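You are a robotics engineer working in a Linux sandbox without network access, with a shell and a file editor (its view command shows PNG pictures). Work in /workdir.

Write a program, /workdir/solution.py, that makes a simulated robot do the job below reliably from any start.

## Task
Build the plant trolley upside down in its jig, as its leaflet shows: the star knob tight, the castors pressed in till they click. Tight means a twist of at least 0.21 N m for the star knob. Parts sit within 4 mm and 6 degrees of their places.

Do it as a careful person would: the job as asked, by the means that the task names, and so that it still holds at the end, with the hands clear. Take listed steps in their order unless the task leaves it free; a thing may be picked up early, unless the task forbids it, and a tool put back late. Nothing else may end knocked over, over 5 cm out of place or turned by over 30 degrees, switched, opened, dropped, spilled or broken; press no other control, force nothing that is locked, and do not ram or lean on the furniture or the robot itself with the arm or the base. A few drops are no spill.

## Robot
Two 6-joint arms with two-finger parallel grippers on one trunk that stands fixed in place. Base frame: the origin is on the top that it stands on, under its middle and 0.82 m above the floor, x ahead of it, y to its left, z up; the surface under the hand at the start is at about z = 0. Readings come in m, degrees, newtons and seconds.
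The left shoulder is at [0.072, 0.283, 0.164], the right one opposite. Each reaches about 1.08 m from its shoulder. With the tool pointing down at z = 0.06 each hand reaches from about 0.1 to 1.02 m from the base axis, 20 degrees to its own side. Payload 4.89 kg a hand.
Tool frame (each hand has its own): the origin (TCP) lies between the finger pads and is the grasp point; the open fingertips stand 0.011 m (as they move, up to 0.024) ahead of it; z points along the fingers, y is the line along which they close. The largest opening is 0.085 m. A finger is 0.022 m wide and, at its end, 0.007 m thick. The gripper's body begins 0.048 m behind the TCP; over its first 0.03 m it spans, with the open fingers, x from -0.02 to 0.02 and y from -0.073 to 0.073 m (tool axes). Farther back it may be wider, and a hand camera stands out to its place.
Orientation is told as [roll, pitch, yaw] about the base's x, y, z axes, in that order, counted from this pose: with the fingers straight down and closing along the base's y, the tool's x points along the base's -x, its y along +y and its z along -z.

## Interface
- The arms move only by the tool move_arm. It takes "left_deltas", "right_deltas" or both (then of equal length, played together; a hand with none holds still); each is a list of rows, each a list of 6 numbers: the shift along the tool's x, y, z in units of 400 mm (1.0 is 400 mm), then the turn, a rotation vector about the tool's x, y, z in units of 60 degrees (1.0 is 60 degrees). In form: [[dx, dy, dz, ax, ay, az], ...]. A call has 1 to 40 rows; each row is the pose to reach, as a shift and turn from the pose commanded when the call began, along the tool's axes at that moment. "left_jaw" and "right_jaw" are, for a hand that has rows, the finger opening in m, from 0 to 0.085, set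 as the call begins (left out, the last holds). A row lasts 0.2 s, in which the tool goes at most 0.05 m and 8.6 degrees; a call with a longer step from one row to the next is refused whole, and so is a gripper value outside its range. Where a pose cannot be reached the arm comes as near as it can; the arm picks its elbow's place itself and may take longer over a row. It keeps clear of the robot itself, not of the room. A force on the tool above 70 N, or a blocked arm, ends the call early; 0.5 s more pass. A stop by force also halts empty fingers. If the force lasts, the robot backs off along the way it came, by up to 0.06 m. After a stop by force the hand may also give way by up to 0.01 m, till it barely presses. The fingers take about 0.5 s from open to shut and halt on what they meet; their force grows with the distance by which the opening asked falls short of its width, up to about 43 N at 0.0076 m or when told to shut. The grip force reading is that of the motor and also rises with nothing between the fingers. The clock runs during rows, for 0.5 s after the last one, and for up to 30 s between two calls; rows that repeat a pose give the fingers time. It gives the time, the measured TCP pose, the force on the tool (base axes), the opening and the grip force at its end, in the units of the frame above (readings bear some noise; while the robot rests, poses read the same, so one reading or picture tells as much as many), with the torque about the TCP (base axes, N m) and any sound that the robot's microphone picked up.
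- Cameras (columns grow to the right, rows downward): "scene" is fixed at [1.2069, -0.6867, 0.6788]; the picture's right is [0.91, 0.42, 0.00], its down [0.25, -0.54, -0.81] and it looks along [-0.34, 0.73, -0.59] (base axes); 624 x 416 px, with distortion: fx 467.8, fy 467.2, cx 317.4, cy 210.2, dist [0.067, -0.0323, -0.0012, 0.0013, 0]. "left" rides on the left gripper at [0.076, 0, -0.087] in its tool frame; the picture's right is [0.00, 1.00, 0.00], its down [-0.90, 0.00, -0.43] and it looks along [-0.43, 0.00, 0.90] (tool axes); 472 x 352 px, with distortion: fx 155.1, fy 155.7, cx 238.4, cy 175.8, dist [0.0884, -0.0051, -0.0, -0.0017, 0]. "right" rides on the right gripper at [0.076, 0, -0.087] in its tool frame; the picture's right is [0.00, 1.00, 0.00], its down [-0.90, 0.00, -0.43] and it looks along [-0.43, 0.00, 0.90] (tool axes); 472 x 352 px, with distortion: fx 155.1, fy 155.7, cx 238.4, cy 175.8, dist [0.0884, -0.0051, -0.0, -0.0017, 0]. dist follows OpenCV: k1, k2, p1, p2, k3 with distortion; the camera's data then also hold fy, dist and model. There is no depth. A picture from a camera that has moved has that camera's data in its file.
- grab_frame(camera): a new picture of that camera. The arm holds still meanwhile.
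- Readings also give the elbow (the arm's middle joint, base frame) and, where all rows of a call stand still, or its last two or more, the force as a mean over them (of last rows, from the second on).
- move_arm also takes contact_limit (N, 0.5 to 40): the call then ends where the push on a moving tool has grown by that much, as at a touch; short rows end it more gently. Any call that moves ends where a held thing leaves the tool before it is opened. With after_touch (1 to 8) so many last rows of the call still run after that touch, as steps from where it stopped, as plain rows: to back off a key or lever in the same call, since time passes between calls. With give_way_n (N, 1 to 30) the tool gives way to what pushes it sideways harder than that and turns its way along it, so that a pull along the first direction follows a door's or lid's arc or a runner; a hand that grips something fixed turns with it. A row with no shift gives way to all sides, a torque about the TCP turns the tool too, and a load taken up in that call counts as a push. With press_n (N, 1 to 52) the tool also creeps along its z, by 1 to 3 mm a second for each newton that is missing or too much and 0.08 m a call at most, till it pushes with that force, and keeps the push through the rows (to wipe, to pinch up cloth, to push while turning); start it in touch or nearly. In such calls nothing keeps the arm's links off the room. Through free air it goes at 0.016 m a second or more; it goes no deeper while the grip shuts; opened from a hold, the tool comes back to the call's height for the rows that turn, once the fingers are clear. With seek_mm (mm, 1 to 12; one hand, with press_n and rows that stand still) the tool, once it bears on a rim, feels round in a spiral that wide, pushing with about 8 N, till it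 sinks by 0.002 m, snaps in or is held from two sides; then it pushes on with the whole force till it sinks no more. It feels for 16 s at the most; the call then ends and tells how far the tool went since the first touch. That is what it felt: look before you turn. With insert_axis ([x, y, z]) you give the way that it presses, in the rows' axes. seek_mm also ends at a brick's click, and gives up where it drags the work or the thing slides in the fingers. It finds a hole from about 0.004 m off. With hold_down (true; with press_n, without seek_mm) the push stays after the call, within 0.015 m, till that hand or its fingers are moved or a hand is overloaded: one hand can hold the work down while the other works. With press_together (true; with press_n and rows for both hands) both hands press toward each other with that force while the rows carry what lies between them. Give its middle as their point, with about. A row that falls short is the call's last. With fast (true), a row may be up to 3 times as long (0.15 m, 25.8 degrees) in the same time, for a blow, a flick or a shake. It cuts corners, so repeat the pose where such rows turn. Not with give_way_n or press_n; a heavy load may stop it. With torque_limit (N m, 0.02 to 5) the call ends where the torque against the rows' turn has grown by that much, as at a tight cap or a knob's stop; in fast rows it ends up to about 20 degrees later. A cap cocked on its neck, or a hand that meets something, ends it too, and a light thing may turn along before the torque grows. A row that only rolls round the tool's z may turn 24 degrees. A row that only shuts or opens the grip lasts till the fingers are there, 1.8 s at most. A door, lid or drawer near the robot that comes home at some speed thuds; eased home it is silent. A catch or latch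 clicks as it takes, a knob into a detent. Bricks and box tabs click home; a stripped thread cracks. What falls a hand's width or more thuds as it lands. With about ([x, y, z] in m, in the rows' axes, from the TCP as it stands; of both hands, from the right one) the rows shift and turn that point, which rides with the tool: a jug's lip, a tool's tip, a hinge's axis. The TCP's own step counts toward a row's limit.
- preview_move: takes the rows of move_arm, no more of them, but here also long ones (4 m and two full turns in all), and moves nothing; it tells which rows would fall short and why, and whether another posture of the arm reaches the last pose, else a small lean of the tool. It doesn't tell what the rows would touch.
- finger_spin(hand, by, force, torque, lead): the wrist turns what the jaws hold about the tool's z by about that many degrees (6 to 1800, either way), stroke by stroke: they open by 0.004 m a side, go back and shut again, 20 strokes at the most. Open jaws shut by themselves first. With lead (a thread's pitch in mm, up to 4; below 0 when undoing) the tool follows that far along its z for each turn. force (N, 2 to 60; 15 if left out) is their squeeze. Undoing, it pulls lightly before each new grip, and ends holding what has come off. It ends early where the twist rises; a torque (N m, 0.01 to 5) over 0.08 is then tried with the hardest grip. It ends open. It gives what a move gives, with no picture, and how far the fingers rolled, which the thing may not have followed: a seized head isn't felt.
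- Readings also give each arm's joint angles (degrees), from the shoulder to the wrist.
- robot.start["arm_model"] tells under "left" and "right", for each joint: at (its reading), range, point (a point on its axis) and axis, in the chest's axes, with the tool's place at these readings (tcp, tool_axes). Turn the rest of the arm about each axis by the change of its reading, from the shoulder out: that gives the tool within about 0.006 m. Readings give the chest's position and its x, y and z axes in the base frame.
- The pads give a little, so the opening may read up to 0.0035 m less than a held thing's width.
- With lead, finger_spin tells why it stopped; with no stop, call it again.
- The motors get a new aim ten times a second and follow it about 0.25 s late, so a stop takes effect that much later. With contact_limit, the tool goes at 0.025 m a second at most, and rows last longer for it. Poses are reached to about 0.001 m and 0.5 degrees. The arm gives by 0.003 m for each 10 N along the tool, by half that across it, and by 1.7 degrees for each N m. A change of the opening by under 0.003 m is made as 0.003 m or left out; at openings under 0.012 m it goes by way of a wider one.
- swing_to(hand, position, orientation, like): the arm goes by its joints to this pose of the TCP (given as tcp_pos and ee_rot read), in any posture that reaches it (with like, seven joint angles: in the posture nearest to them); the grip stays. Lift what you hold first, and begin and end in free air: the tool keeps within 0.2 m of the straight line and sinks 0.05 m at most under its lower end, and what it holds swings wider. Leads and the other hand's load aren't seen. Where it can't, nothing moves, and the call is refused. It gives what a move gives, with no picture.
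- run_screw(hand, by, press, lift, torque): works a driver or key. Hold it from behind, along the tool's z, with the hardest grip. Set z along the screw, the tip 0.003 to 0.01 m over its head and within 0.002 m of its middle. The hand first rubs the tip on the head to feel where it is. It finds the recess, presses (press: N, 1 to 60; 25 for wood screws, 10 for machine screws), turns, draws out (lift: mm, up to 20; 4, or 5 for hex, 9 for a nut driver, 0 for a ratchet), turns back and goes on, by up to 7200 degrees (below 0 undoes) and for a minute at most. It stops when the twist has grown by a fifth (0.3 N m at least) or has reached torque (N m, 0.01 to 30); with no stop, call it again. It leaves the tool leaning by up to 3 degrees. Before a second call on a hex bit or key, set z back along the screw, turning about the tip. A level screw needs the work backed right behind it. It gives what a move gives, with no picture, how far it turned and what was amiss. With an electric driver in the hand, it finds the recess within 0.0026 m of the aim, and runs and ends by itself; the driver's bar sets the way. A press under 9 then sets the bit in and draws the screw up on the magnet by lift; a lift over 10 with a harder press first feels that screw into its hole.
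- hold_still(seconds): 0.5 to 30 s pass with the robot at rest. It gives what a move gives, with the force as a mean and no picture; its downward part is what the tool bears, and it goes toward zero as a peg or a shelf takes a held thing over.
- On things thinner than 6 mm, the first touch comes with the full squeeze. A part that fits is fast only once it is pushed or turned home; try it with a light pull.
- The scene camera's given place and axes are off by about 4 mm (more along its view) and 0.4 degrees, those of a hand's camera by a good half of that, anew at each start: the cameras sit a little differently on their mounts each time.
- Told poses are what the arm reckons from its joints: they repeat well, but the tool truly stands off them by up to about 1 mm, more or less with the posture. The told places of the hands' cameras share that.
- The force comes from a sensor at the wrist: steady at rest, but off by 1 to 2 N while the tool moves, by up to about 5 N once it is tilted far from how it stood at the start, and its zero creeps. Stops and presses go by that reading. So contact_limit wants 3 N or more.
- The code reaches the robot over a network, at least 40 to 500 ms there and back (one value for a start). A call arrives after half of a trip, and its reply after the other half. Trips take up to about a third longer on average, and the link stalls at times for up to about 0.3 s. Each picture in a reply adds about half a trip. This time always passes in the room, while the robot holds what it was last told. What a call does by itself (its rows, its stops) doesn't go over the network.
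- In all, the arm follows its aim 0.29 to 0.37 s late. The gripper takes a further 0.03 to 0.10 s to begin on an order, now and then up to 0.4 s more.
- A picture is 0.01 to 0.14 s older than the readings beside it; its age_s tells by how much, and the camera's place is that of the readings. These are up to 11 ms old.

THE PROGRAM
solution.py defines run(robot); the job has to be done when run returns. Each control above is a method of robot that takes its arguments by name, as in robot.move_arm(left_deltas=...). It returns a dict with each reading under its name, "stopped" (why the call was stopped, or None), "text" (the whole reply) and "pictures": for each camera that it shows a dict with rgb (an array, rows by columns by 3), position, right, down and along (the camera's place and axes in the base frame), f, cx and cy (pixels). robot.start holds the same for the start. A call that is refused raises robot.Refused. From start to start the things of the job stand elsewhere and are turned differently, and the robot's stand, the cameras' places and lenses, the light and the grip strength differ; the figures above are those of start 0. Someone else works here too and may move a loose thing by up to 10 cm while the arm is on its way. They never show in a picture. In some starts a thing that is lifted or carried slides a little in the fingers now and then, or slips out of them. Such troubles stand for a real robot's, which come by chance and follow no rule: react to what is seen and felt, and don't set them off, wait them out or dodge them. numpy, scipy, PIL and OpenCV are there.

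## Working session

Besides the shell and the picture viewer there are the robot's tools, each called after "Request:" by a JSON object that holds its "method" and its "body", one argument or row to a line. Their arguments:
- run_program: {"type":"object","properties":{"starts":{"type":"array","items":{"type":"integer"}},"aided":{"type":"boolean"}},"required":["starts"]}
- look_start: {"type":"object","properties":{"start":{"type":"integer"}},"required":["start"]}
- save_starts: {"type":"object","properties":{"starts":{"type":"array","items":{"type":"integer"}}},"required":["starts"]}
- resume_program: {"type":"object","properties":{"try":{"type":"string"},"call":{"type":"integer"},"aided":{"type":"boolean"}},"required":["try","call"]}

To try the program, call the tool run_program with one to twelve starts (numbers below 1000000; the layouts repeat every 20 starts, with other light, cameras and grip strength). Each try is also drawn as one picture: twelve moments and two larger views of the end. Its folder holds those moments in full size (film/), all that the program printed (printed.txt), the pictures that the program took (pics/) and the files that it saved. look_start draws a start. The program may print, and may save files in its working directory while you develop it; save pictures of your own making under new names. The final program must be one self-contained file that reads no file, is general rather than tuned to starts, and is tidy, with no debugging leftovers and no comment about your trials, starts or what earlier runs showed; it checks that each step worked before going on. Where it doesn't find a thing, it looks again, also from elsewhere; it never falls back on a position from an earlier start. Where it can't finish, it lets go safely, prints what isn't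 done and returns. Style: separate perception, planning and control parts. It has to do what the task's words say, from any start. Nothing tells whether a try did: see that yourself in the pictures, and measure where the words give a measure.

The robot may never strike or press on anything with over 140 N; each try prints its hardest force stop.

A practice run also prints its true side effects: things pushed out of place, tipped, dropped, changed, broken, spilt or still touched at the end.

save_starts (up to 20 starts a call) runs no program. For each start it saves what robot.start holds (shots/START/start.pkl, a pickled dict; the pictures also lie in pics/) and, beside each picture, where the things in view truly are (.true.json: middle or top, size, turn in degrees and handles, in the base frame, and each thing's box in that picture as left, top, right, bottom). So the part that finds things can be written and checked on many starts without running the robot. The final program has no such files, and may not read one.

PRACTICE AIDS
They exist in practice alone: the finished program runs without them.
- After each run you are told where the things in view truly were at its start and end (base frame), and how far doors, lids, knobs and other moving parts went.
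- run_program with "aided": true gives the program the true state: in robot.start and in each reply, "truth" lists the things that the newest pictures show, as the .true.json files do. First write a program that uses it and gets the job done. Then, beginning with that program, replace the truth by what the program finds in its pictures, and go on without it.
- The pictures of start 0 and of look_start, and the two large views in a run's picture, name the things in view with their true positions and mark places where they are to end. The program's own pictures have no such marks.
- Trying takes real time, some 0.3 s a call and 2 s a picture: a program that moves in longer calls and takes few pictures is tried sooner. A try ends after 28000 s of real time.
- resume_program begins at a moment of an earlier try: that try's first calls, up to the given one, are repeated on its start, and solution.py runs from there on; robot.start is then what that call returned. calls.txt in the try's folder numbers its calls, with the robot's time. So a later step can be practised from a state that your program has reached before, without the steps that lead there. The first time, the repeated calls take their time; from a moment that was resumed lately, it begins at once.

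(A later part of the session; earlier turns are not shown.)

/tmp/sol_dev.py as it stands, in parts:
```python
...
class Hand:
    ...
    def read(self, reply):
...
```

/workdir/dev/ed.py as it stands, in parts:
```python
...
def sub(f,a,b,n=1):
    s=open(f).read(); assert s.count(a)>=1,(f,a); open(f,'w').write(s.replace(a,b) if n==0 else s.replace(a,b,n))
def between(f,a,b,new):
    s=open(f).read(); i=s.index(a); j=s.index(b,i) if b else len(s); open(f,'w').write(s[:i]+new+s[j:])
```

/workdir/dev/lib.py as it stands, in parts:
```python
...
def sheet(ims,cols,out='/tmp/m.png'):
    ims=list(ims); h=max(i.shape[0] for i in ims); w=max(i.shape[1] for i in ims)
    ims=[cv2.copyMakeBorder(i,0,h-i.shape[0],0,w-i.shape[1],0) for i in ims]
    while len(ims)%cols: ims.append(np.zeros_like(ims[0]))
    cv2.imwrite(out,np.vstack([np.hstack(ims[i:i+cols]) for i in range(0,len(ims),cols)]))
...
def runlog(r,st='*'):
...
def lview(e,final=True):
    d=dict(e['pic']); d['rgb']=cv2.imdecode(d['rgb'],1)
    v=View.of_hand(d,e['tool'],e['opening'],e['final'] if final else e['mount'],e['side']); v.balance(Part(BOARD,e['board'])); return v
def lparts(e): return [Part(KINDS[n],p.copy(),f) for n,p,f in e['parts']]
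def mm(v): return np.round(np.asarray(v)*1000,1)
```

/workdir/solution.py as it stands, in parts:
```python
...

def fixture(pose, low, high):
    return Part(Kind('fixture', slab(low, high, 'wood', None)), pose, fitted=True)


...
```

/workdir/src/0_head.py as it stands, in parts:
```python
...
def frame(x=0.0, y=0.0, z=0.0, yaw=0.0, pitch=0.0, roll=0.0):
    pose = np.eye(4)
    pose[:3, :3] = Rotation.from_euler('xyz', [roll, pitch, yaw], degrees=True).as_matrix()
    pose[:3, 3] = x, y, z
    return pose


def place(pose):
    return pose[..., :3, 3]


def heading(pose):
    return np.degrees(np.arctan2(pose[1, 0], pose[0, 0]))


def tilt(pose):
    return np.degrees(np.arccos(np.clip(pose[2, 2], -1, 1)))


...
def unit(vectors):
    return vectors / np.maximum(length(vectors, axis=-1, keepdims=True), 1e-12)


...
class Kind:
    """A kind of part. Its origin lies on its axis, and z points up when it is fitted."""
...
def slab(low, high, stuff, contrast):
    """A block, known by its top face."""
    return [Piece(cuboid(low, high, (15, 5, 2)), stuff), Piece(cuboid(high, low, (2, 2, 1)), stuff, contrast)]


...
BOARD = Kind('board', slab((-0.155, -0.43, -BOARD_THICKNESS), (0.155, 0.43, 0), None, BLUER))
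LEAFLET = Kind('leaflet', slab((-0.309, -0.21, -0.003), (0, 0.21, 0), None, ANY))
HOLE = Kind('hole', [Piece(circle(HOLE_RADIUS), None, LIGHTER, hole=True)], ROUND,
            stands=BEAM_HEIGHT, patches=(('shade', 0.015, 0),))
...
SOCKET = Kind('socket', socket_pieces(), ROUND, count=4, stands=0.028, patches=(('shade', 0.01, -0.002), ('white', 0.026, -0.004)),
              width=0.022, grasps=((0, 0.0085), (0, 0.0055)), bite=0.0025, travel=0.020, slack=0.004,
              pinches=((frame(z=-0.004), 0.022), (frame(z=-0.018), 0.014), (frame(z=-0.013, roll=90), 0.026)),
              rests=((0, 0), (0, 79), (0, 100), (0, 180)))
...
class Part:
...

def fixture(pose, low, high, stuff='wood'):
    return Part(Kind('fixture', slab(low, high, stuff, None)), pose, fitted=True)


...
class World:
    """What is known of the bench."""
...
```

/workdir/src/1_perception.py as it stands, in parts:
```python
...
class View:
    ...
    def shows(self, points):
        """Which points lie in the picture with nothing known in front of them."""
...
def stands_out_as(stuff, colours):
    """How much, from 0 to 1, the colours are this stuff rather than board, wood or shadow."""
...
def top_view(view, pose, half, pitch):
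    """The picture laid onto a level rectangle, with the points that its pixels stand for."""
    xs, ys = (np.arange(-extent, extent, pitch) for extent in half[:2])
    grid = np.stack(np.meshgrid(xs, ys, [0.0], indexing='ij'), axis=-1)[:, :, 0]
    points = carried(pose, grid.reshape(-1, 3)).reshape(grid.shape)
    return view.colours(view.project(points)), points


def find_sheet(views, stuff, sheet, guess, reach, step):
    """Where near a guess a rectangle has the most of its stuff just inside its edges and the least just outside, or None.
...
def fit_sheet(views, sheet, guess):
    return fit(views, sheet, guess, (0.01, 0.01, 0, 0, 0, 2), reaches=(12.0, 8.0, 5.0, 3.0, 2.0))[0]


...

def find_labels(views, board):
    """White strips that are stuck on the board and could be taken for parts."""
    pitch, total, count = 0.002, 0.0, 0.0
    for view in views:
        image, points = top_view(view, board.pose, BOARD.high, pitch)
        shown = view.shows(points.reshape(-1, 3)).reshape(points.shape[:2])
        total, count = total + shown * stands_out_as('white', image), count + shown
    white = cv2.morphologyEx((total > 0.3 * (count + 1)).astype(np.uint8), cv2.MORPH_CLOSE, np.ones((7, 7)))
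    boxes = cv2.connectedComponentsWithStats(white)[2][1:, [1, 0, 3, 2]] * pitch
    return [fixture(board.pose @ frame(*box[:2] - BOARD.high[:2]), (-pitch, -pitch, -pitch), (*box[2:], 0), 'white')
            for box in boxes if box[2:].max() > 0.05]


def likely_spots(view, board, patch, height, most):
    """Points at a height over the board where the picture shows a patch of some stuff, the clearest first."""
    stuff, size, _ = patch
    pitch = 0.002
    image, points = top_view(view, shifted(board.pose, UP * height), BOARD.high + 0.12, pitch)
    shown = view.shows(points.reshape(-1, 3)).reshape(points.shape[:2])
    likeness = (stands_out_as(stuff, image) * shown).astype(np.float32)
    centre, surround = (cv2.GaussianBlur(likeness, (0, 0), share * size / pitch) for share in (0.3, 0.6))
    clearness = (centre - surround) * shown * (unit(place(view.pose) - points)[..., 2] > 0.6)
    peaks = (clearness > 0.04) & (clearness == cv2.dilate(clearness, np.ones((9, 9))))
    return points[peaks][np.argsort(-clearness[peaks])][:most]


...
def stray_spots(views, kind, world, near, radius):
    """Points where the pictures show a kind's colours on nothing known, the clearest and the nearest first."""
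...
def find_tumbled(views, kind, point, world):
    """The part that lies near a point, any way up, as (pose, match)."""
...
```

```bash
cd /workdir/dev; cat ed.py lib.py lf.py lf2.py sv.py reg.py tail.py tail_drop.py tail_inj.py
```

```text
import os; os.chdir('/workdir')
H,P,G,C,J=['src/'+f for f in ('0_head.py','1_perception.py','2_planning.py','3_control.py','4_job.py')]
def sub(f,a,b,n=1):
    s=open(f).read(); assert s.count(a)>=1,(f,a); open(f,'w').write(s.replace(a,b) if n==0 else s.replace(a,b,n))
def between(f,a,b,new):
    s=open(f).read(); i=s.index(a); j=s.index(b,i) if b else len(s); open(f,'w').write(s[:i]+new+s[j:])
import glob, json, os, pickle, sys, cv2, numpy as np
src=''.join(open(f).read() for f in sorted(glob.glob('/workdir/src/[0-9]_*.py')))
open('/tmp/sol_dev.py','w').write(src); sys.path.insert(0,'/tmp')
from sol_dev import *
import sol_dev as S
np.set_printoptions(precision=4,suppress=True,linewidth=170)
def load(f):
    d=json.load(open(f[:-4]+'.json')); d['rgb']=cv2.imread(f)[...,::-1]; return d
CAMT=CAMERA_IN_TOOL
BRD=Part(BOARD,frame(0.855,0.09,0.012))
def hview(f,w=0.085,mount=np.zeros(6)):
    v=View(load(f),mount); v.tool=v.told@inverse(CAMT); v.screens=[(v.tool,gripper_pieces(w))]; v.balance(BRD); return v
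def overlay(v,items,sc=5,half=45,centre=None,label=''):
    if centre is None:
        k,p=items[0]; centre=v.project(carried(p,[(k.low+k.high)/2]))[0]
    x0,y0=np.round(centre-half).astype(int)
    M=np.array([[sc,0,(0.5-x0)*sc-0.5],[0,sc,(0.5-y0)*sc-0.5]],float)
    im=cv2.warpAffine(np.clip(v.rgb,0,255).astype(np.uint8)[...,::-1].copy(),M,(2*half*sc,2*half*sc),flags=cv2.INTER_CUBIC)
    for k,p in items:
        o=outline_of(v,k,p)
        if not len(o.points): continue
        px=v.project(carried(p,o.points)); g,t=nearest_edges(v,px,o,1.5)
        for q,gg,tt in zip(px,g,t):
            cv2.circle(im,tuple(int(a) for a in np.round(M@[q[0],q[1],1])),1,(0,255,255) if tt>0.5 and abs(gg)<0.9 else (0,0,255),-1)
    cv2.putText(im,label,(3,14),0,0.45,(255,0,255),1)
    return im
def sheet(ims,cols,out='/tmp/m.png'):
    ims=list(ims); h=max(i.shape[0] for i in ims); w=max(i.shape[1] for i in ims)
    ims=[cv2.copyMakeBorder(i,0,h-i.shape[0],0,w-i.shape[1],0) for i in ims]
    while len(ims)%cols: ims.append(np.zeros_like(ims[0]))
    cv2.imwrite(out,np.vstack([np.hstack(ims[i:i+cols]) for i in range(0,len(ims),cols)]))
KINDS={k.name:k for k in LOOSE_KINDS+(STUDDED_BEAM,)}
NAMES = {'studded beam':'studded beam','cross beam': 'cross beam', 'washer': 'wide washer', 'star knob': 'star knob', 'end guard': 'end guard', 'socket': 'castor socket', 'castor': 'twin castor'}
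def runlog(r,st='*'):
    d=glob.glob('/workdir/runs/%03d_start%s'%(r,st))[0]; L=pickle.load(open(d+'/log.pkl','rb'))
    for e in L: e['run']=r
    last={e['side']:e['mount'] for e in L}
    if r<=17:
        f='/tmp/mount_%d_%s.pkl'%(r,st)
        if not os.path.exists(f):
            for e in L: e['final']=np.zeros(6)
            E=[e for e in L if e['n']<45 and e['tag'] not in('pick','put','grip')][:14]; V=[lview(e) for e in E]
            marks=find_marks(V[:8],World(Part(BOARD,E[0]['board']),Part(LEAFLET,E[0]['leaflet'])))
            m={s:calibrate([v for v in V if v.side==s],marks) for s in SIDES}; print(r,st,[(mm(x[0][:3]),np.degrees(x[0][3:]).round(2),x[1:]) for x in m.values()])
            pickle.dump({s:m[s][0] for s in SIDES},open(f,'wb'))
        last=pickle.load(open(f,'rb'))
    for e in L: e['final']=last[e['side']]
    return L
def lview(e,final=True):
    d=dict(e['pic']); d['rgb']=cv2.imdecode(d['rgb'],1)
    v=View.of_hand(d,e['tool'],e['opening'],e['final'] if final else e['mount'],e['side']); v.balance(Part(BOARD,e['board'])); return v
def lparts(e): return [Part(KINDS[n],p.copy(),f) for n,p,f in e['parts']]
def mm(v): return np.round(np.asarray(v)*1000,1)
from lf2 import *
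import time
for r,st in eval(open('runs.txt').read())[5:]:
    L=runlog(r,st); T=true_pose(L); t0=time.time()
    v=View.of_scene(load('/workdir/runs/%03d_start%d/pics/000_scene.png'%(r,st))); b=find_board(v); v.balance(b); l=find_leaflet(v,b); t1=time.time()
    err=lambda q:(mm(place(q)-place(T))[:2].tolist(),round(heading(q)-heading(T),1))
    s=err(l.pose); V=[lview(e) for e in L[:14]]; B=fit_sheet(V,BOARD,b.pose); t2=time.time(); sight_leaflet(V,l); t3=time.time()
    labs=find_labels(V,Part(BOARD,B))
    print(r,st,'scene',s,'final',err(l.pose),'board',mm(place(B))[:2],'labels',[(mm(x.middle)[:2].tolist(),mm(2*x.box.half)[:2].tolist()) for x in labs],'%.1f %.1f s'%(t1-t0,t3-t2))
from lib import *
def true_pose(L):
    t=[t for e in L for t in e['truth'] if 'leaflet' in t['name']][0]; yaw=t['yaw']-90
    return frame(*t['centre'][:2],0,yaw)@frame(x=0.0965,pitch=59)
def draw(v,poses,sc=1):
    im=np.clip(v.rgb,0,255).astype(np.uint8)[...,::-1].copy()
    for p,c in poses:
        o=outline_of(v,LEAFLET,p)
        for q in v.project(carried(p,o.points)): cv2.circle(im,tuple(int(a) for a in q.round()),1,c,-1)
    return im
if __name__=='__main__':
  ims=[]
  for r,st in ((20,118),(18,109),(19,112)):
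    L=runlog(r,st); T=true_pose(L)
    v=View.of_scene(load('/workdir/runs/%03d_start%d/pics/000_scene.png'%(r,st))); b=find_board(v); v.balance(b); l=find_leaflet(v,b)
    ims.append(cv2.resize(draw(v,[(T,(0,255,0)),(l.pose,(0,0,255))])[20:196,240:476],None,fx=2,fy=2))
    for i in (1,5): ims.append(draw(lview(L[i]),[(T,(0,255,0)),(L[-1]['leaflet'],(0,0,255))]))
  sheet(ims,3)
from lib import *
from p4 import world
import time
RUNS=eval(open('/workdir/dev/runs.txt').read())[int(sys.argv[1])::int(sys.argv[2])]
TRUE=world(0.58,0.1).parts
for r,st in RUNS:
    L=runlog(r,st); E=[]
    for e in L:
        if e['tag'] not in('scan','calibrate','survey') or e['parts']: break
        E.append(e)
    e=[e for e in L if e['parts']][0]; W=World(Part(BOARD,e['board']),Part(LEAFLET,e['leaflet'])); V=[lview(e) for e in E[:8]]; out=[]; t0=time.time()
    for kind in LOOSE_KINDS:
        T=[p for p in TRUE if p.kind is kind or kind is CROSS_BEAM and p.kind is STUDDED_BEAM]; F=find_parts(V,kind,W)
        near=lambda q,p:length(place(q)[:2]-place(p.pose)[:2])<0.006
        good=[max([m for q,m in F if near(q,p)],default=0) for p in T]
        bad=[(round(m,2),np.round(place(q)[:2],2).tolist()) for q,m in F if not any(p.box.distance(Part(kind,q).middle)<0.005 for p in TRUE)]
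        out.append('%s %.2f%s'%(kind.name[:6],min(good),' BAD%s'%bad[:1] if bad else ''))
    print(r,st,len(E),' | '.join(out),'%.0fs'%(time.time()-t0),flush=True)
from lib import *
import collections
RUNS=eval(open('/workdir/dev/runs.txt').read())
def truth_of(e,k,q):
    ts=[t for t in e['truth'] if t['name']==NAMES[k.name]]; c=carried(q,[k.middle])[0]
    t=min(ts,key=lambda t:length(np.array(t['centre'])-c),default=None)
    return None if t is None or length(np.array(t['centre'])[:2]-c[:2])>0.012 else np.array(t['centre'])-c
acc=collections.defaultdict(list); low=[]
for r,st in RUNS:
    rows=[]
    for e in runlog(r,st):
        if e['tag'] not in('pick','put','finish'): continue
        P=lparts(e); v=lview(e)
        if e['load']:
            p=P[e['load'][0]]; p.pose=e['tool']@e['load'][1]
            pivot=frame(*place(e['tool']@frame(z=0.015)))@shifted(e['tool'],-place(e['tool']))
            q,m=fit([v],p.kind,p.pose,(0.001,0.002,0.0003,0.2,0.5,0.3),pivot,(5.,4.,3.,2.,1.5)); rows.append(('held '+p.kind.name,e,m,truth_of(e,p.kind,q)))
            if not e['seat']: continue
            tag='seat '; p=P[e['seat'][0]]
        else: p=P[e['part']]; tag=e['tag']+' '
        w=v.among([o for o in P if o is not p and p.box.distance(place(o.pose))<0.15])
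        q,m=fit([w],p.kind,sweep(w,p.kind,p.pose,0.005,range(0,72,8) if p.kind is KNOB else (0,)),LEVEL_SPREAD); rows.append((tag+p.kind.name,e,m,truth_of(e,p.kind,q)))
    off={s:np.median([d for _,e,m,d in rows if d is not None and e['side']==s] or [np.zeros(3)],axis=0) for s in SIDES}
    print(r,st,{s:mm(o) for s,o in off.items()})
    for n,e,m,d in rows:
        if d is None: continue
        err=length((d-off[e['side']])[:2])*1000; acc[n].append((m,err))
        if m<0.55 or err>2.2: low.append('%s/%s:%d %s %.2f %.1f'%(r,st,e['n'],n,m,err))
for n,a in sorted(acc.items()):
    a=np.array(a); print('%-20s n %2d match min %.2f mean %.2f  err mean %.2f max %.1f'%(n,len(a),a[:,0].min(),a[:,0].mean(),a[:,1].mean(),a[:,1].max()))
print('; '.join(low))


# ---------------- DEV ONLY ----------------
import pickle, time, traceback, sys
np.set_printoptions(precision=1, suppress=True, linewidth=200)
LOG = []
class G: robot = None; station = None; world = None
NAMES = {'studded beam': 'studded beam', 'cross beam': 'cross beam', 'washer': 'wide washer', 'star knob': 'star knob', 'end guard': 'end guard', 'socket': 'castor socket', 'castor': 'twin castor'}
class Rec:
    def __init__(s, r): s.r = r; s.start = r.start; s.n = 0; s.truth = []; s.t = 0; s.last = None; s.calls = open('trace.txt', 'w'); s.log = open('log.txt', 'w'); s.Refused = r.Refused
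    def __getattr__(s, name):
        def call(**kw):
            o = getattr(s.r, name)(**kw); s.n += 1
            if name == 'grab_frame':
                s.truth = o.get('truth', []); print(s.n, name, kw, file=s.calls); return o
            s.t = o['time']; s.last = o
            side = kw.get('hand') or ('left' if 'left_deltas' in kw else 'right')
            extra = [l[:170] for l in o['text'].split('\n') if l and not l.startswith(('left_', 'right_', 'chest', 'time', 'left joints', 'right joints', 'truth')) and 'as much as was asked' not in l]
            k = {a: (len(b) if 'deltas' in a else round(b, 4) if isinstance(b, float) else b) for a, b in kw.items() if a != 'insert_axis'}
            print(s.n, '%.1f' % s.t, name, k, o[side + '_tcp_pos'], o[side + '_ee_rot'], 'F', o[side + '_ft_force'], 'T', o[side + '_torque'], 'w', o[side + '_width'], 'j7', o[side + '_joint angles'][6], extra or '', file=s.calls, flush=True)
            odd = [e for e in extra if not any(w in e for w in ('force on the tool changed', 'sank and bears', 'strokes', 'camera', 'picture', 'stops so far'))]
            if odd: say('   !', name, odd, loud=any(not any(w in e for w in ('since the first touch', 'fingers rolled', 'heard: snap', 'rose to the torque')) for e in odd))
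            return o
        return call
def say(*a, loud=False):
    for f in [G.robot.log] + [sys.stdout] * bool(loud): print('[%d %.0f]' % (G.robot.n, G.robot.t), *a, flush=True, file=f)
def mm(v): return np.round(np.asarray(v) * 1000, 1)
def nearest_truth(kind, pose):
    ts = [t for t in G.robot.truth if t['name'] == NAMES.get(kind.name)]
    return min(ts, key=lambda t: length(np.array(t['centre']) - Part(kind, pose).middle), default=None)
def truth_gap(kind, pose):
    t = nearest_truth(kind, pose)
    if t is None: return None
    d = np.array(t['centre']) - Part(kind, pose).middle - (0, 0, 0.006 * (kind is STUDDED_BEAM))
    return d, 0 if kind.turns is ROUND or kind is KNOB else (t['yaw'] - heading(pose) + 180 / len(kind.turns)) % (360 / len(kind.turns)) - 180 / len(kind.turns), t['tilt'] - tilt(pose)
def vs_truth(kind, pose):
    g = truth_gap(kind, pose)
    return '' if g is None else 'true-est %s dyaw %.0f dtilt %.0f' % (mm(g[0]), g[1], g[2])
def off(kind, pose):
    g = truth_gap(kind, pose); return g is not None and (length(g[0]) > 0.0045 or abs(g[1]) > 4 or abs(g[2]) > 4)
def wrap(cls, name):
    def deco(f):
        old = getattr(cls, name); setattr(cls, name, lambda self, *a, **k: f(old, self, *a, **k))
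    return deco
def wrapf(name):
    def deco(f):
        old = globals()[name]; globals()[name] = lambda *a, **k: f(old, *a, **k)
    return deco
def dump_part(p): return (p.kind.name, p.pose.copy(), p.fitted)
def pstr(pose): return '%s yaw %.0f tilt %.0f' % (mm(place(pose)), heading(pose), tilt(pose))
@wrap(Station, '__init__')
def _(old, self, *a): old(self, *a); G.station = self; G.world = self.world
@wrap(Hand, 'picture')
def _(old, self):
    pic = old(self); w = G.world; fr = sys._getframe(3)
    while fr.f_code.co_name in ('views_of', '<listcomp>', '<genexpr>', '<lambda>', '_'): fr = fr.f_back
    loc = fr.f_locals; part = loc.get('part'); seat = loc.get('seat')
    d = dict(pic); d['rgb'] = cv2.imencode('.png', np.asarray(pic['rgb']))[1]
    LOG.append(dict(n=G.robot.n, side=self.side, pic=d, tool=self.pose.copy(), opening=self.opening, tag={'take': 'grip' if self.load else 'pick', 'carry': 'put'}.get(fr.f_code.co_name, fr.f_code.co_name), mount=G.station.mounts[self.side].copy(),
                    load=(w.parts.index(self.load.part), self.load.hold.copy(), self.load.width) if self.load else None, truth=G.robot.truth, parts=[dump_part(p) for p in w.parts], lost=[p.lost for p in w.parts],
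                    fixtures=[(f.pose.copy(), f.kind.low, f.kind.high) for f in w.fixtures], spot=loc.get('spot'),
                    part=w.parts.index(part) if part in w.parts else None, seat=(w.parts.index(seat.base), seat.offset) if seat and seat.base in w.parts else None, board=w.board.pose.copy(), leaflet=w.leaflet.pose.copy()))
    return pic
@wrap(Scout, 'take_stock')
def _(old, self, views):
    r = old(self, views)
    say('stock', r, [(p.kind.name, np.round(place(p.pose)[:2], 3).tolist(), round(heading(p.pose))) for p in self.world.parts], loud=not r); return r
@wrap(Scout, 'survey')
def _(old, self):
    r = old(self); say('board', mm(place(self.world.board.pose)), 'leaflet', mm(place(self.world.leaflet.pose)), round(heading(self.world.leaflet.pose), 1)); return r
@wrapf('calibrate')
def _(old, views, marks):
    r = old(views, marks); say('mount', mm(r[0][:3]), np.round(np.degrees(r[0][3:]), 2).tolist(), r[1], '%.2f' % r[2], 'marks', len(marks)); return r
LAST = [0]; FITS = []
@wrapf('fit')
def _(old, *a, **k):
    r = old(*a, **k); LAST[0] = r[1]; FITS.append(r[1]); return r
@wrapf('sight')
def _(old, view, part, *a, **k):
    before = part.pose.copy(); ok = old(view, part, *a, **k)
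    say('sight', part.kind.name, ok, '%.2f' % LAST[0], 'moved', mm(place(part.pose) - place(before)), '%.1f' % wrapped(heading(part.pose) - heading(before)), vs_truth(part.kind, part.pose), loud=not ok or off(part.kind, part.pose))
    return ok
@wrapf('find_held')
def _(old, view, tool, load):
    FITS.clear(); h = old(view, tool, load); F = FITS[0 if load.match else 3:]; r = h, tilt(inverse(load.hold) @ h) > 4 or length(place(h) - place(load.hold)) > 0.007; k = load.part.kind; best = [max(F)]
    say('held', k.name, 'SLID' * bool(r[1]), 'nom %.2f best %.2f' % (F[0], best[0]), 'shift', mm(place(r[0]) - place(load.hold)), 'turn', np.degrees(twist_between(load.hold, r[0])[3:]), vs_truth(k, tool @ r[0]), loud=r[1] or best[0] < 0.5 or off(k, tool @ r[0])); return h
@wrapf('find_gripped')
def _(old, view, tool, load):
    r = old(view, tool, load); say('gripped', '%.2f' % r[1], 'shift', mm(place(r[0]) - place(load.hold)), vs_truth(load.part.kind, tool @ r[0])); return r
@wrapf('find_tumbled')
def _(old, views, kind, point, world):
    r = old(views, kind, point, world)
    say('tumbled', kind.name, 'at', mm(point), '->', pstr(r[0]), 'match %.2f' % r[1], vs_truth(kind, r[0]), loud=True); return r
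@wrap(Hand, 'lower')
def _(old, self, height, *a):
    try: return old(self, height, *a)
    finally: say('lowered', mm(self.height - height))
@wrap(Planner, 'transfer')
def _(old, self, parts, seat):
    t0 = time.time(); tr = old(self, parts, seat)
    if tr is None: say('== no transfer', seat.kind.name, loud=True)
    else: say('== plan', tr.part.kind.name, tr.side, pstr(tr.part.pose), 'cost %.1f' % tr.cost, 'plain' if tr.grip.plain else 'pinch %.0f' % (1000 * tr.grip.width), 'lean %.0f' % (180 - tilt(tr.pick)), '->', 'seat' if tr.target.final else 'stop', pstr(tr.target.pose), '%.0fs' % (time.time() - t0), loud=tr.part.astray and tr.cost > 12)
    return tr
@wrap(Planner, 'target')
def _(old, self, side, load, seat):
    r = old(self, side, load, seat); say('== target', load.doubts, r and ('seat' if r.final else 'stop', pstr(r.pose)), loud=True); return r
@wrap(Fitter, 'take')
def _(old, self, tr):
    h = old(self, tr); say('gripped w', h.opening); return h
@wrap(Fitter, 'drag')
def _(old, self, part):
    say('drag', part.kind.name, pstr(part.pose), loud=True); return old(self, part)
@wrap(Fitter, 'stamp')
def _(old, self, hand, part):
    r = old(self, hand, part); say('stamp', r, loud=True); return r
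@wrap(Scout, 'study')
def _(old, self, part, spot):
    say('study', part.kind.name, mm(spot), loud=True); return old(self, part, spot)
@wrap(Scout, 'search')
def _(old, self, part):
    try: return old(self, part)
    finally: say('searched', part.kind.name, not part.lost, pstr(part.pose), vs_truth(part.kind, part.pose), [(t['centre'], t['yaw'], t['tilt']) for t in [nearest_truth(part.kind, part.pose)] if t], loud=True)
@wrap(Setback, '__init__')
def _(old, self, *a): old(self, *a); say('setback:', *a)
@wrap(Hand, 'press')
def _(old, self, *a):
    z = self.height; r = old(self, *a); say('press', r, 'F', self.force, 'sank', mm(z - self.height), loud=not r); return r
_run = run
def run(robot):
    G.robot = Rec(robot); t0 = time.time()
    try: _run(G.robot)
    except Exception: traceback.print_exc(file=sys.stdout)
    finally:
        pickle.dump(LOG, open('log.pkl', 'wb')); say('real %.0f s, cpu %.0f s' % (time.time() - t0, time.process_time()), loud=True)

RNG = np.random.default_rng(); DROPS = dict(n=0, seat=0)
PDROP = {'cross beam': 0.5, 'washer': 0.6, 'star knob': 0.6, 'end guard': 0.12, 'socket': 0.3, 'castor': 0.25}
@wrap(Fitter, 'install')
def _(old, self, seat):
    DROPS['seat'] = 0; return old(self, seat)
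@wrap(Fitter, 'carry')
def _(old, self, hand, seat):
    hand.dropping = DROPS['seat'] < 1 and RNG.random() < PDROP[seat.kind.name]
    return old(self, hand, seat)
@wrap(Hand, 'travel')
def _(old, self, poses, jaw=None):
    if self.load and getattr(self, 'dropping', False):
        self.dropping = False; k = int(RNG.integers(0, len(poses) + 1)); DROPS['seat'] += 1
        if k: old(self, poses[:k], jaw)
        say('INJECT drop', self.load.part.kind.name, pstr(self.pose @ self.load.hold), loud=True)
        self.robot.move_arm(**{self.side + '_deltas': [[0] * 6] * 2, self.side + '_jaw': self.load.width + 0.008})
        self.command([self.aim] * 3, 0.0)
    return old(self, poses, jaw)

RNG = np.random.default_rng(); INJ = dict(guard=int(RNG.integers(4)), n=0, stamp=set(RNG.choice(4, 2, replace=False).tolist()), c=0, done=False)
@wrap(Fitter, 'finish')
def _(old, self, hand, seat, pose):
    part = hand.load.part
    if seat.kind is CASTOR:
        hand.weak = INJ['c'] in INJ['stamp']; INJ['c'] += 1
    old(self, hand, seat, pose)
    if seat.kind is GUARD and not INJ['done']:
        INJ['n'] += 1
        if INJ['n'] - 1 == INJ['guard']:
            INJ['done'] = True; keep = part.pose.copy(); far = RNG.random() < 0.5
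            say('INJECT guard', 'far' if far else 'near', pstr(keep), loud=True)
            h = self.take(self.planner.transfer([part], seat))
            if far:
                self.lift(h); h.glide(shifted(h.aim, keep[:3, 1] * 0.06 * RNG.choice([-1, 1]) - 0.02 * keep[:3, 0]))
                self.put_down(h)
            else:
                h.creep(keep[:3, 0] * 0.008, 8.0); self.let_go(h)
            part.pose, part.lost, part.astray = keep, False, True
@wrap(Hand, 'press')
def _(old, self, most):
    if getattr(self, 'weak', False) and self.load:
        self.weak = False; say('INJECT weak press', loud=True); most = 5
    return old(self, most)
```

```bash
cd /workdir/dev; cat > lb.py <<'E'
from lib import *
ims=[]
for r,st in ((20,117),(20,118),(19,113),(18,107),(18,110),(19,116)):
    L=runlog(r,st); V=[lview(e) for e in L[:14]]; B=Part(BOARD,L[20]['board'])
    st_=[];W=[]
    for v in V:
        im,pts=top_view(v,B.pose,BOARD.high,0.002)
        sh=v.shows(pts.reshape(-1,3)).reshape(pts.shape[:2])&(unit(place(v.pose)-pts)[...,2]>0.6)
        st_.append(np.where(sh[...,None],im,np.nan))
    med=np.nan_to_num(np.nanmedian(st_,axis=0))
    w=stands_out_as('white',med)
    ims.append(np.hstack([np.clip(med,0,255).astype(np.uint8)[...,::-1],np.dstack([w*255]*3).astype(np.uint8)]))
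sheet([cv2.resize(i,None,fx=1.5,fy=1.5) for i in ims],1)
E
python3 lb.py 2>&1 | grep -v -i warn
```

```text
  med=np.nan_to_num(np.nanmedian(st_,axis=0))
```

View /tmp/m.png

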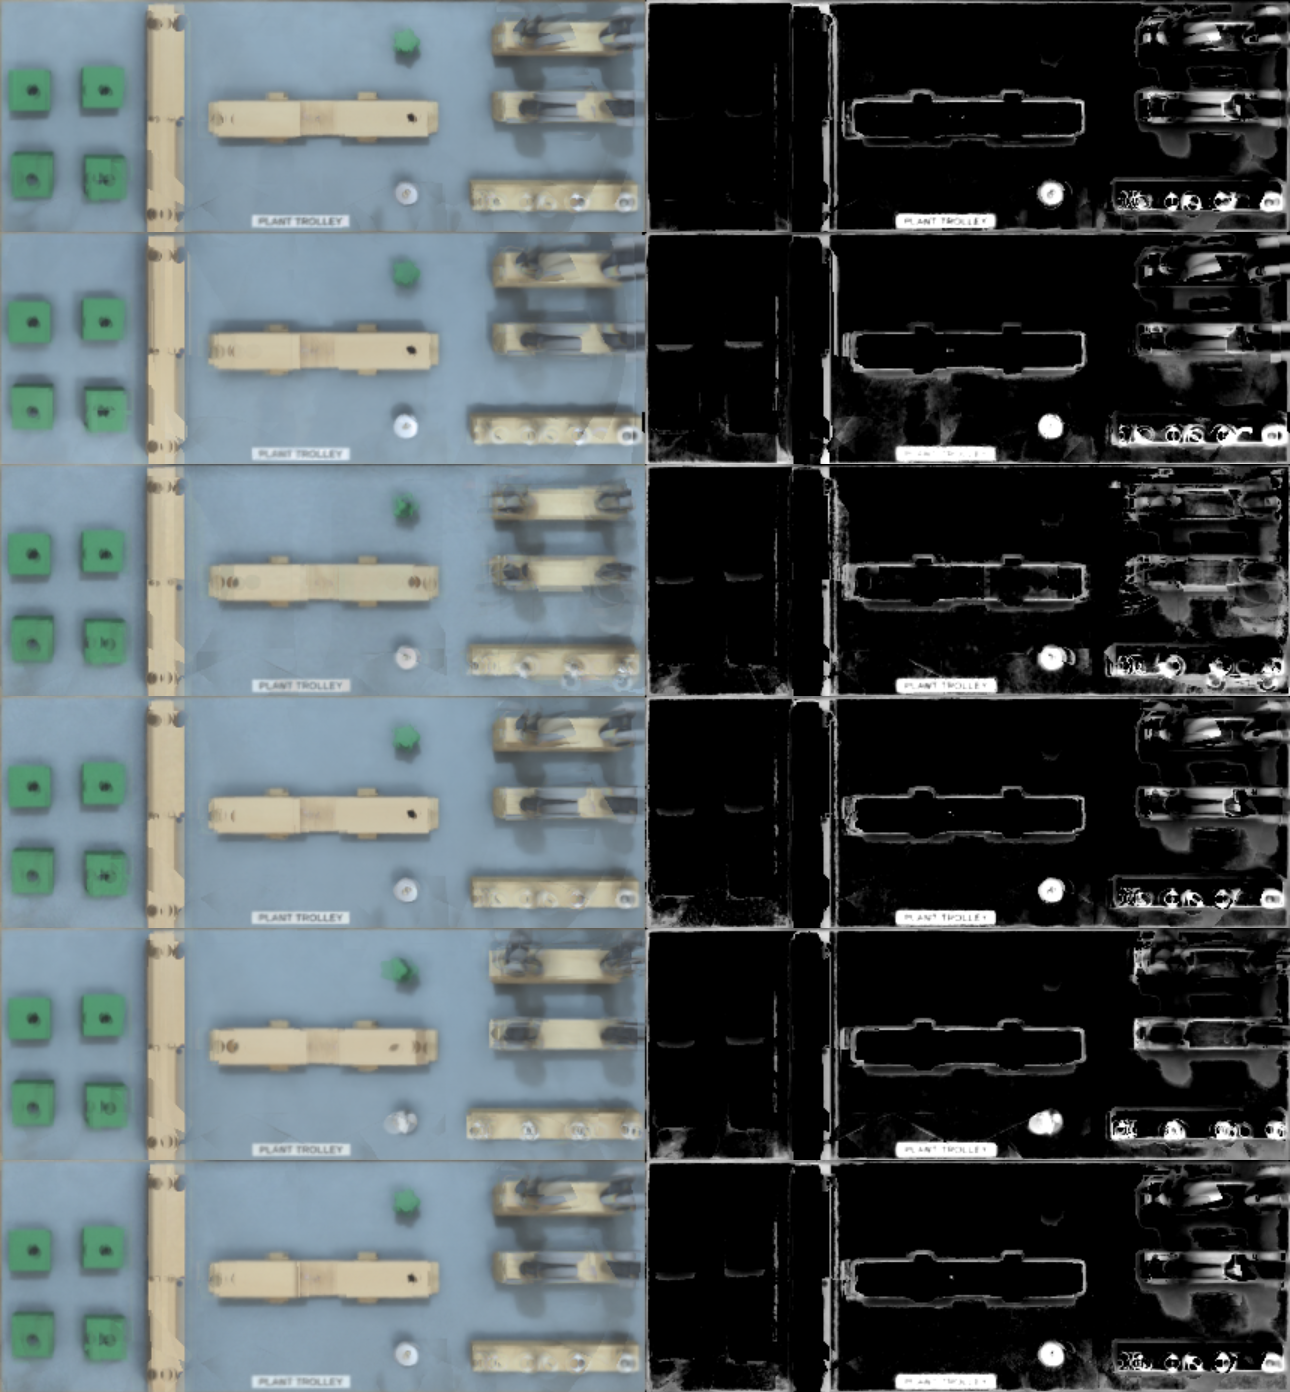

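```bash
cd /workdir/dev; cat > e1.py <<'E'
from ed import *
between(P,'def find_labels(','def likely_spots','''def find_labels(views, board):
    """The white label on the board's far edge, if there is one, since it could be taken for a part."""
    pose = find_sheet(views, 'white', LABEL, board.pose @ frame(x=BOARD.high[0] - 0.015), (0.009, 0.36, 0), 0.003)
    return [] if pose is None else [Part(LABEL, pose, fitted=True)]


''')
sub(H,"HOLE = Kind('hole'","LABEL = Kind('label', slab((-0.009, -0.066, -0.001), (0.009, 0.066, 0), 'white', None))\nHOLE = Kind('hole'")
sub(H,"def fixture(pose, low, high, stuff='wood'):\n    return Part(Kind('fixture', slab(low, high, stuff, None)), pose, fitted=True)","def fixture(pose, low, high):\n    return Part(Kind('fixture', slab(low, high, 'wood', None)), pose, fitted=True)")
E
python3 e1.py; cat > lb2.py <<'E'
from lib import *
import time
for r,st in eval(open('runs.txt').read()):
    L=runlog(r,st); V=[lview(e) for e in L[:14]]; B=fit_sheet(V,BOARD,L[14]['board']); t0=time.time()
    print(r,st,[(mm(x.middle).tolist(),round(heading(x.pose),1)) for x in find_labels(V,Part(BOARD,B))],'%.1f'%(time.time()-t0))
E
python3 lb2.py
```

```text
14 100 [([994.7, 60.4, 11.5], np.float64(0.2))] 0.2
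14 101 [([994.7, 60.0, 11.5], np.float64(0.1))] 0.2
14 102 [([995.0, 60.7, 11.5], np.float64(-0.0))] 0.2
14 103 [([994.7, 60.7, 11.5], np.float64(0.1))] 0.2
15 104 [([995.0, 60.1, 11.5], np.float64(-0.0))] 0.2
17 105 [([994.8, 59.9, 11.5], np.float64(0.0))] 0.2
17 106 [([995.1, 59.5, 11.5], np.float64(-0.0))] 0.2
18 107 [([994.7, 60.3, 11.5], np.float64(0.1))] 0.2
18 108 [([994.5, 60.1, 11.5], np.float64(0.0))] 0.2
18 109 [([995.1, 59.2, 11.5], np.float64(0.2))] 0.2
18 110 [([994.8, 60.0, 11.5], np.float64(0.0))] 0.2
19 111 [([994.8, 59.5, 11.5], np.float64(-0.0))] 0.2
19 112 [([994.8, 59.7, 11.5], np.float64(0.0))] 0.2
19 113 [([995.0, 60.0, 11.5], np.float64(0.0))] 0.2
19 114 [([994.7, 59.4, 11.5], np.float64(-0.0))] 0.2
19 116 [([994.6, 60.0, 11.5], np.float64(0.0))] 0.2
20 117 [([995.0, 58.7, 11.5], np.float64(-0.0))] 0.2
20 118 [([995.6, 59.5, 11.5], np.float64(-0.0))] 0.2
20 119 [([994.9, 59.4, 11.5], np.float64(0.1))] 0.2
20 120 [([995.0, 57.3, 11.5], np.float64(0.0))] 0.2
```

```bash
cd /workdir; cat runs/020_start117/printed.txt | cut -c1-260 | head -70; cat dev/s15.py | head -40
```

```text
[34 76] stock False [('studded beam', [0.855, 0.088], 90), ('cross beam', [0.854, -0.125], 0), ('star knob', [0.76, 0.199], 2), ('end guard', [0.82, -0.208], 180), ('end guard', [0.82, -0.296], -90), ('end guard', [0.93, -0.208], 90), ('end guard', [0.93, -0.2
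[58 147] stock False [('studded beam', [0.855, 0.088], 90), ('cross beam', [0.854, -0.125], 0), ('star knob', [0.76, 0.199], 2), ('end guard', [0.82, -0.208], 180), ('end guard', [0.82, -0.296], -90), ('end guard', [0.93, -0.208], 90), ('end guard', [0.93, -0.
[130 326] held star knob  nom 0.24 best 0.28 shift [ 0.  0. -0.] turn [ 0. -0.  0.] true-est [ 0.5 -1.4  0.2] dyaw 0 dtilt -0
[168 565] held end guard  nom 0.79 best 0.96 shift [-0.  -0.3  0. ] turn [ 0.  0. -0.] true-est [-0.6 -0.6 -1.7] dyaw 0 dtilt 5
[251 715] INJECT guard far [856.  -27.6  39. ] yaw -90 tilt 0
[275 756]    ! move_arm ['stopped in row 5 (left hand): the held thing left the tool; the commanded pose is now the measured one']
Trying again: the socket slipped out.
[281 766] study socket [986.1  17.   42.6]
[288 782] tumbled socket at [995.1   5.   18.6] -> [998.3  -2.1  24.1] yaw -11 tilt 78 match 0.70 true-est [-68.5 148.4   3.5] dyaw 0 dtilt -78
[288 782] searched socket True [998.3  -2.1  24.1] yaw -11 tilt 78 true-est [-68.5 148.4   3.5] dyaw 0 dtilt -78 [([0.929, 0.159, 0.025], 65.0, 0)]
[288 782] == no transfer socket
[288 782] drag socket [998.3  -2.1  24.1] yaw -11 tilt 78
Giving up: the socket is out of reach.
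Not done: 4 x socket, 4 x castor.
[289 817] real 1614 s, cpu 437 s
from lib import *
L=runlog(20,int(sys.argv[1])); E=[e for e in L if e['n']<=int(sys.argv[2])]
sheet([cv2.putText(np.clip(lview(e).rgb,0,255).astype(np.uint8)[...,::-1].copy(),'%d %s'%(e['n'],e['side']),(5,15),0,0.5,(255,0,255),1) for e in E[:12]],3)
```

```bash
cd /workdir/dev; cat > lb3.py <<'E'
from lib import *
def lworld(e,skip=None):
    W=World(Part(BOARD,e['board']),Part(LEAFLET,e['leaflet']),lparts(e),[fixture(*f) for f in e['fixtures']])
    for p,l in zip(W.parts,e['lost']): p.lost=l
    return W
if __name__=='__main__':
  L=runlog(20,117); E=[e for e in L if 281<=e['n']<=288]; print([(e['n'],e['tag']) for e in E])
  V=[lview(e) for e in E]; W=lworld(E[0])
  for lab in (0,1):
    if lab: W.fixtures+=find_labels([lview(e) for e in L[:14]],W.board)
    for rad in (0.025,0.25):
      sp=stray_spots(V,SOCKET,W,E[0]['spot'],rad); print(lab,rad,[mm(s).tolist() for s in sp[:4]])
      for s in sp[:2]:
        q,m=find_tumbled(V,SOCKET,s,W); print('   ',mm(place(q)),round(tilt(q)),round(m,2))
  sheet([np.clip(v.rgb,0,255).astype(np.uint8)[...,::-1].copy() for v in V],3)
E
python3 lb3.py
```

```text
[(281, 'further_views'), (284, 'study'), (286, 'study'), (288, 'study')]Traceback (most recent call last):
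  File "/workdir/dev/lb3.py", line 12, in <module>
    sp=stray_spots(V,SOCKET,W,E[0]['spot'],rad); print(lab,rad,[mm(s).tolist() for s in sp[:4]])
  File "/tmp/sol_dev.py", line 866, in stray_spots
    ranked = [(value / (1 + (length((spot - near)[:2]) / radius) ** 2), spot) for spot, value in spots]
                                     ~~~~~^~~~~~
TypeError: unsupported operand type(s) for -: 'float' and 'NoneType'
```

```bash
cd /workdir/dev; sed -i "s/281<=e\['n'\]/283<=e['n']/" lb3.py; python3 lb3.py; grep -n "^27[0-9] \|^28[0-9] " ../runs/020_start117/trace.txt | cut -c1-200
```

```text
[(284, 'study'), (286, 'study'), (288, 'study')]
0 0.025 [[995.1, 5.0, 18.6], [998.1, 50.0, 18.6]]
    [998.   -2.   24.4] 78 0.71
    [992.1  31.5  25.2] 76 0.69
0 0.25 [[995.1, 5.0, 18.6], [998.1, 50.0, 18.6], [932.2, 173.1, 18.6], [830.1, 47.1, 18.6]]
    [998.   -2.   24.4] 78 0.71
    [992.1  31.5  25.2] 76 0.69
1 0.025 [[998.1, 5.0, 18.6]]
    [997.4  -2.5  25.6] 75 0.0
1 0.25 [[932.2, 173.1, 18.6], [830.1, 47.1, 18.6], [998.1, 5.0, 18.6], [839.0, -60.9, 18.6]]
    [929.7 161.3  30.5] 155 0.61
    [813.4  66.8  47.3] 86 0.0
270:270 750.4 move_arm {'left_deltas': 5, 'contact_limit': 5.0} [0.9525, 0.3065, 0.0576] [0.0, 22.6, 149.8] F [-0.7, -1.1, -0.6] T [0.17, -0.13, 0.11] w 0.036 j7 147.1 
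271:271 751.9 move_arm {'left_deltas': 2, 'left_jaw': 0.02} [0.9526, 0.3065, 0.0578] [0.0, 22.7, 149.8] F [-1.1, -0.6, -0.3] T [0.1, -0.17, 0.09] w 0.0229 j7 147.1 
272:272 753.3 move_arm {'left_deltas': 2, 'left_jaw': 0.0} [0.9526, 0.3065, 0.0578] [0.0, 22.7, 149.8] F [-0.9, -0.7, -0.2] T [0.12, -0.14, 0.09] w 0.0229 j7 147.1 
273:273 grab_frame {'camera': 'left'}
274:274 754.8 move_arm {'left_deltas': 3} [0.9522, 0.3064, 0.1011] [0.0, 22.6, 149.8] F [-0.7, -0.1, -0.3] T [0.04, -0.11, 0.03] w 0.0229 j7 147.1 
275:275 756.5 move_arm {'left_deltas': 5} [0.9224, 0.1363, 0.111] [0.1, 22.4, 134.6] F [-1.1, -0.2, -0.4] T [0.02, -0.16, 0.07] w 0.0 j7 142.7 ['stopped in row 5 (left hand): the held thing left the t
276:276 757.7 move_arm {'left_deltas': 2} [0.9224, 0.1365, 0.1459] [0.2, 22.5, 134.6] F [-0.9, -0.3, -0.8] T [0.05, -0.16, 0.06] w 0.0 j7 142.7 
277:277 760.1 move_arm {'left_deltas': 8, 'left_jaw': 0.085} [0.9013, 0.1818, 0.1886] [-7.8, 2.6, 89.7] F [-1.2, 0.0, -0.3] T [0.03, -0.16, -0.01] w 0.0851 j7 96.5 
278:278 grab_frame {'camera': 'left'}
279:279 765.0 move_arm {'left_deltas': 20, 'left_jaw': 0.085} [0.9017, 0.1122, 0.1917] [5.8, -5.4, -66.8] F [-1.2, 0.2, -0.3] T [0.0, -0.15, 0.0] w 0.0851 j7 -55.3 
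280:280 766.3 move_arm {'left_deltas': 3} [0.9018, 0.1013, 0.1918] [7.6, -2.5, -90.2] F [-0.9, 0.3, -0.4] T [0.0, -0.13, 0.0] w 0.0851 j7 -78.0 
281:281 grab_frame {'camera': 'left'}
282:282 770.4 move_arm {'left_deltas': 13} [0.7603, 0.479, 0.2028] [-0.1, 0.1, 0.0] F [-0.9, 0.1, -0.5] T [0.02, -0.12, -0.02] w 0.0851 j7 -15.9 
283:283 774.7 move_arm {'right_deltas': 18, 'right_jaw': 0.085} [0.9625, -0.0174, 0.1082] [-26.8, -2.3, 110.5] F [-0.3, 0.1, -2.6] T [0.07, -0.17, -0.03] w 0.0848 j7 -93.7 
284:284 grab_frame {'camera': 'right'}
285:285 778.6 move_arm {'right_deltas': 15, 'right_jaw': 0.085} [0.9419, 0.0043, 0.1055] [10.5, -20.8, -2.5] F [0.3, -0.4, -2.2] T [0.13, -0.07, 0.03] w 0.0848 j7 18.2 
286:286 grab_frame {'camera': 'right'}
287:287 782.5 move_arm {'right_deltas': 15, 'right_jaw': 0.085} [0.9576, 0.0188, 0.1152] [22.0, 21.0, -105.9] F [-0.7, 0.2, -3.2] T [0.09, -0.28, -0.04] w 0.0848 j7 128.5 
288:288 grab_frame {'camera': 'right'}
289:289 817.0 move_arm {'right_deltas': 18} [0.7597, -0.3011, 0.2022] [0.2, 0.1, 0.0] F [-0.2, 1.3, 0.1] T [-0.15, -0.05, 0.0] w 0.0848 j7 -1.3 
```

View /tmp/m.png

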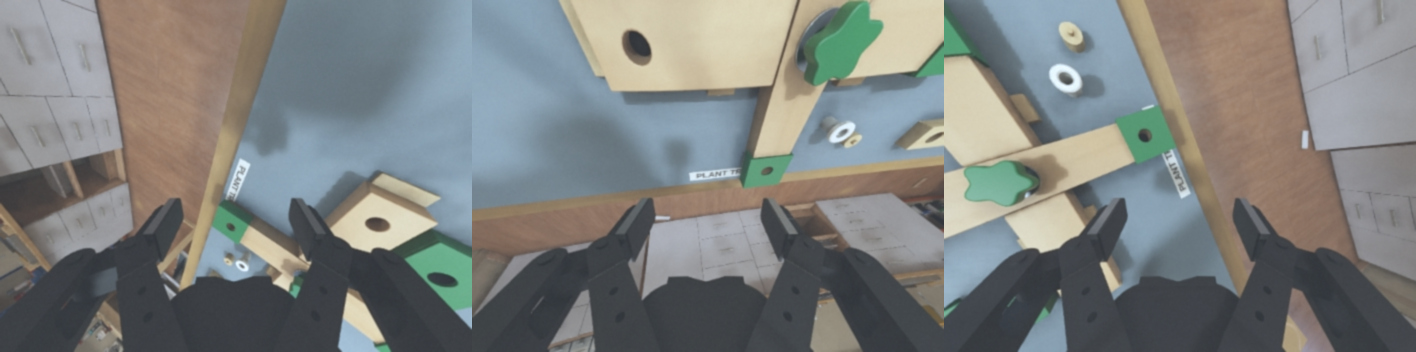

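```bash
cd /workdir/dev; export OMP_NUM_THREADS=1 OPENBLAS_NUM_THREADS=1; (python3 sv.py 0 2 > /tmp/sv0.txt 2>&1; python3 reg.py > /tmp/reg.txt 2>&1) & python3 sv.py 1 2 > /tmp/sv1.txt 2>&1; wait; cat /tmp/sv0.txt /tmp/sv1.txt; tail -28 /tmp/reg.txt
```

```text
Still running in the background as job /tmp/bash_jobs.1000/e83ab3854bc6 (pid 7016).
```

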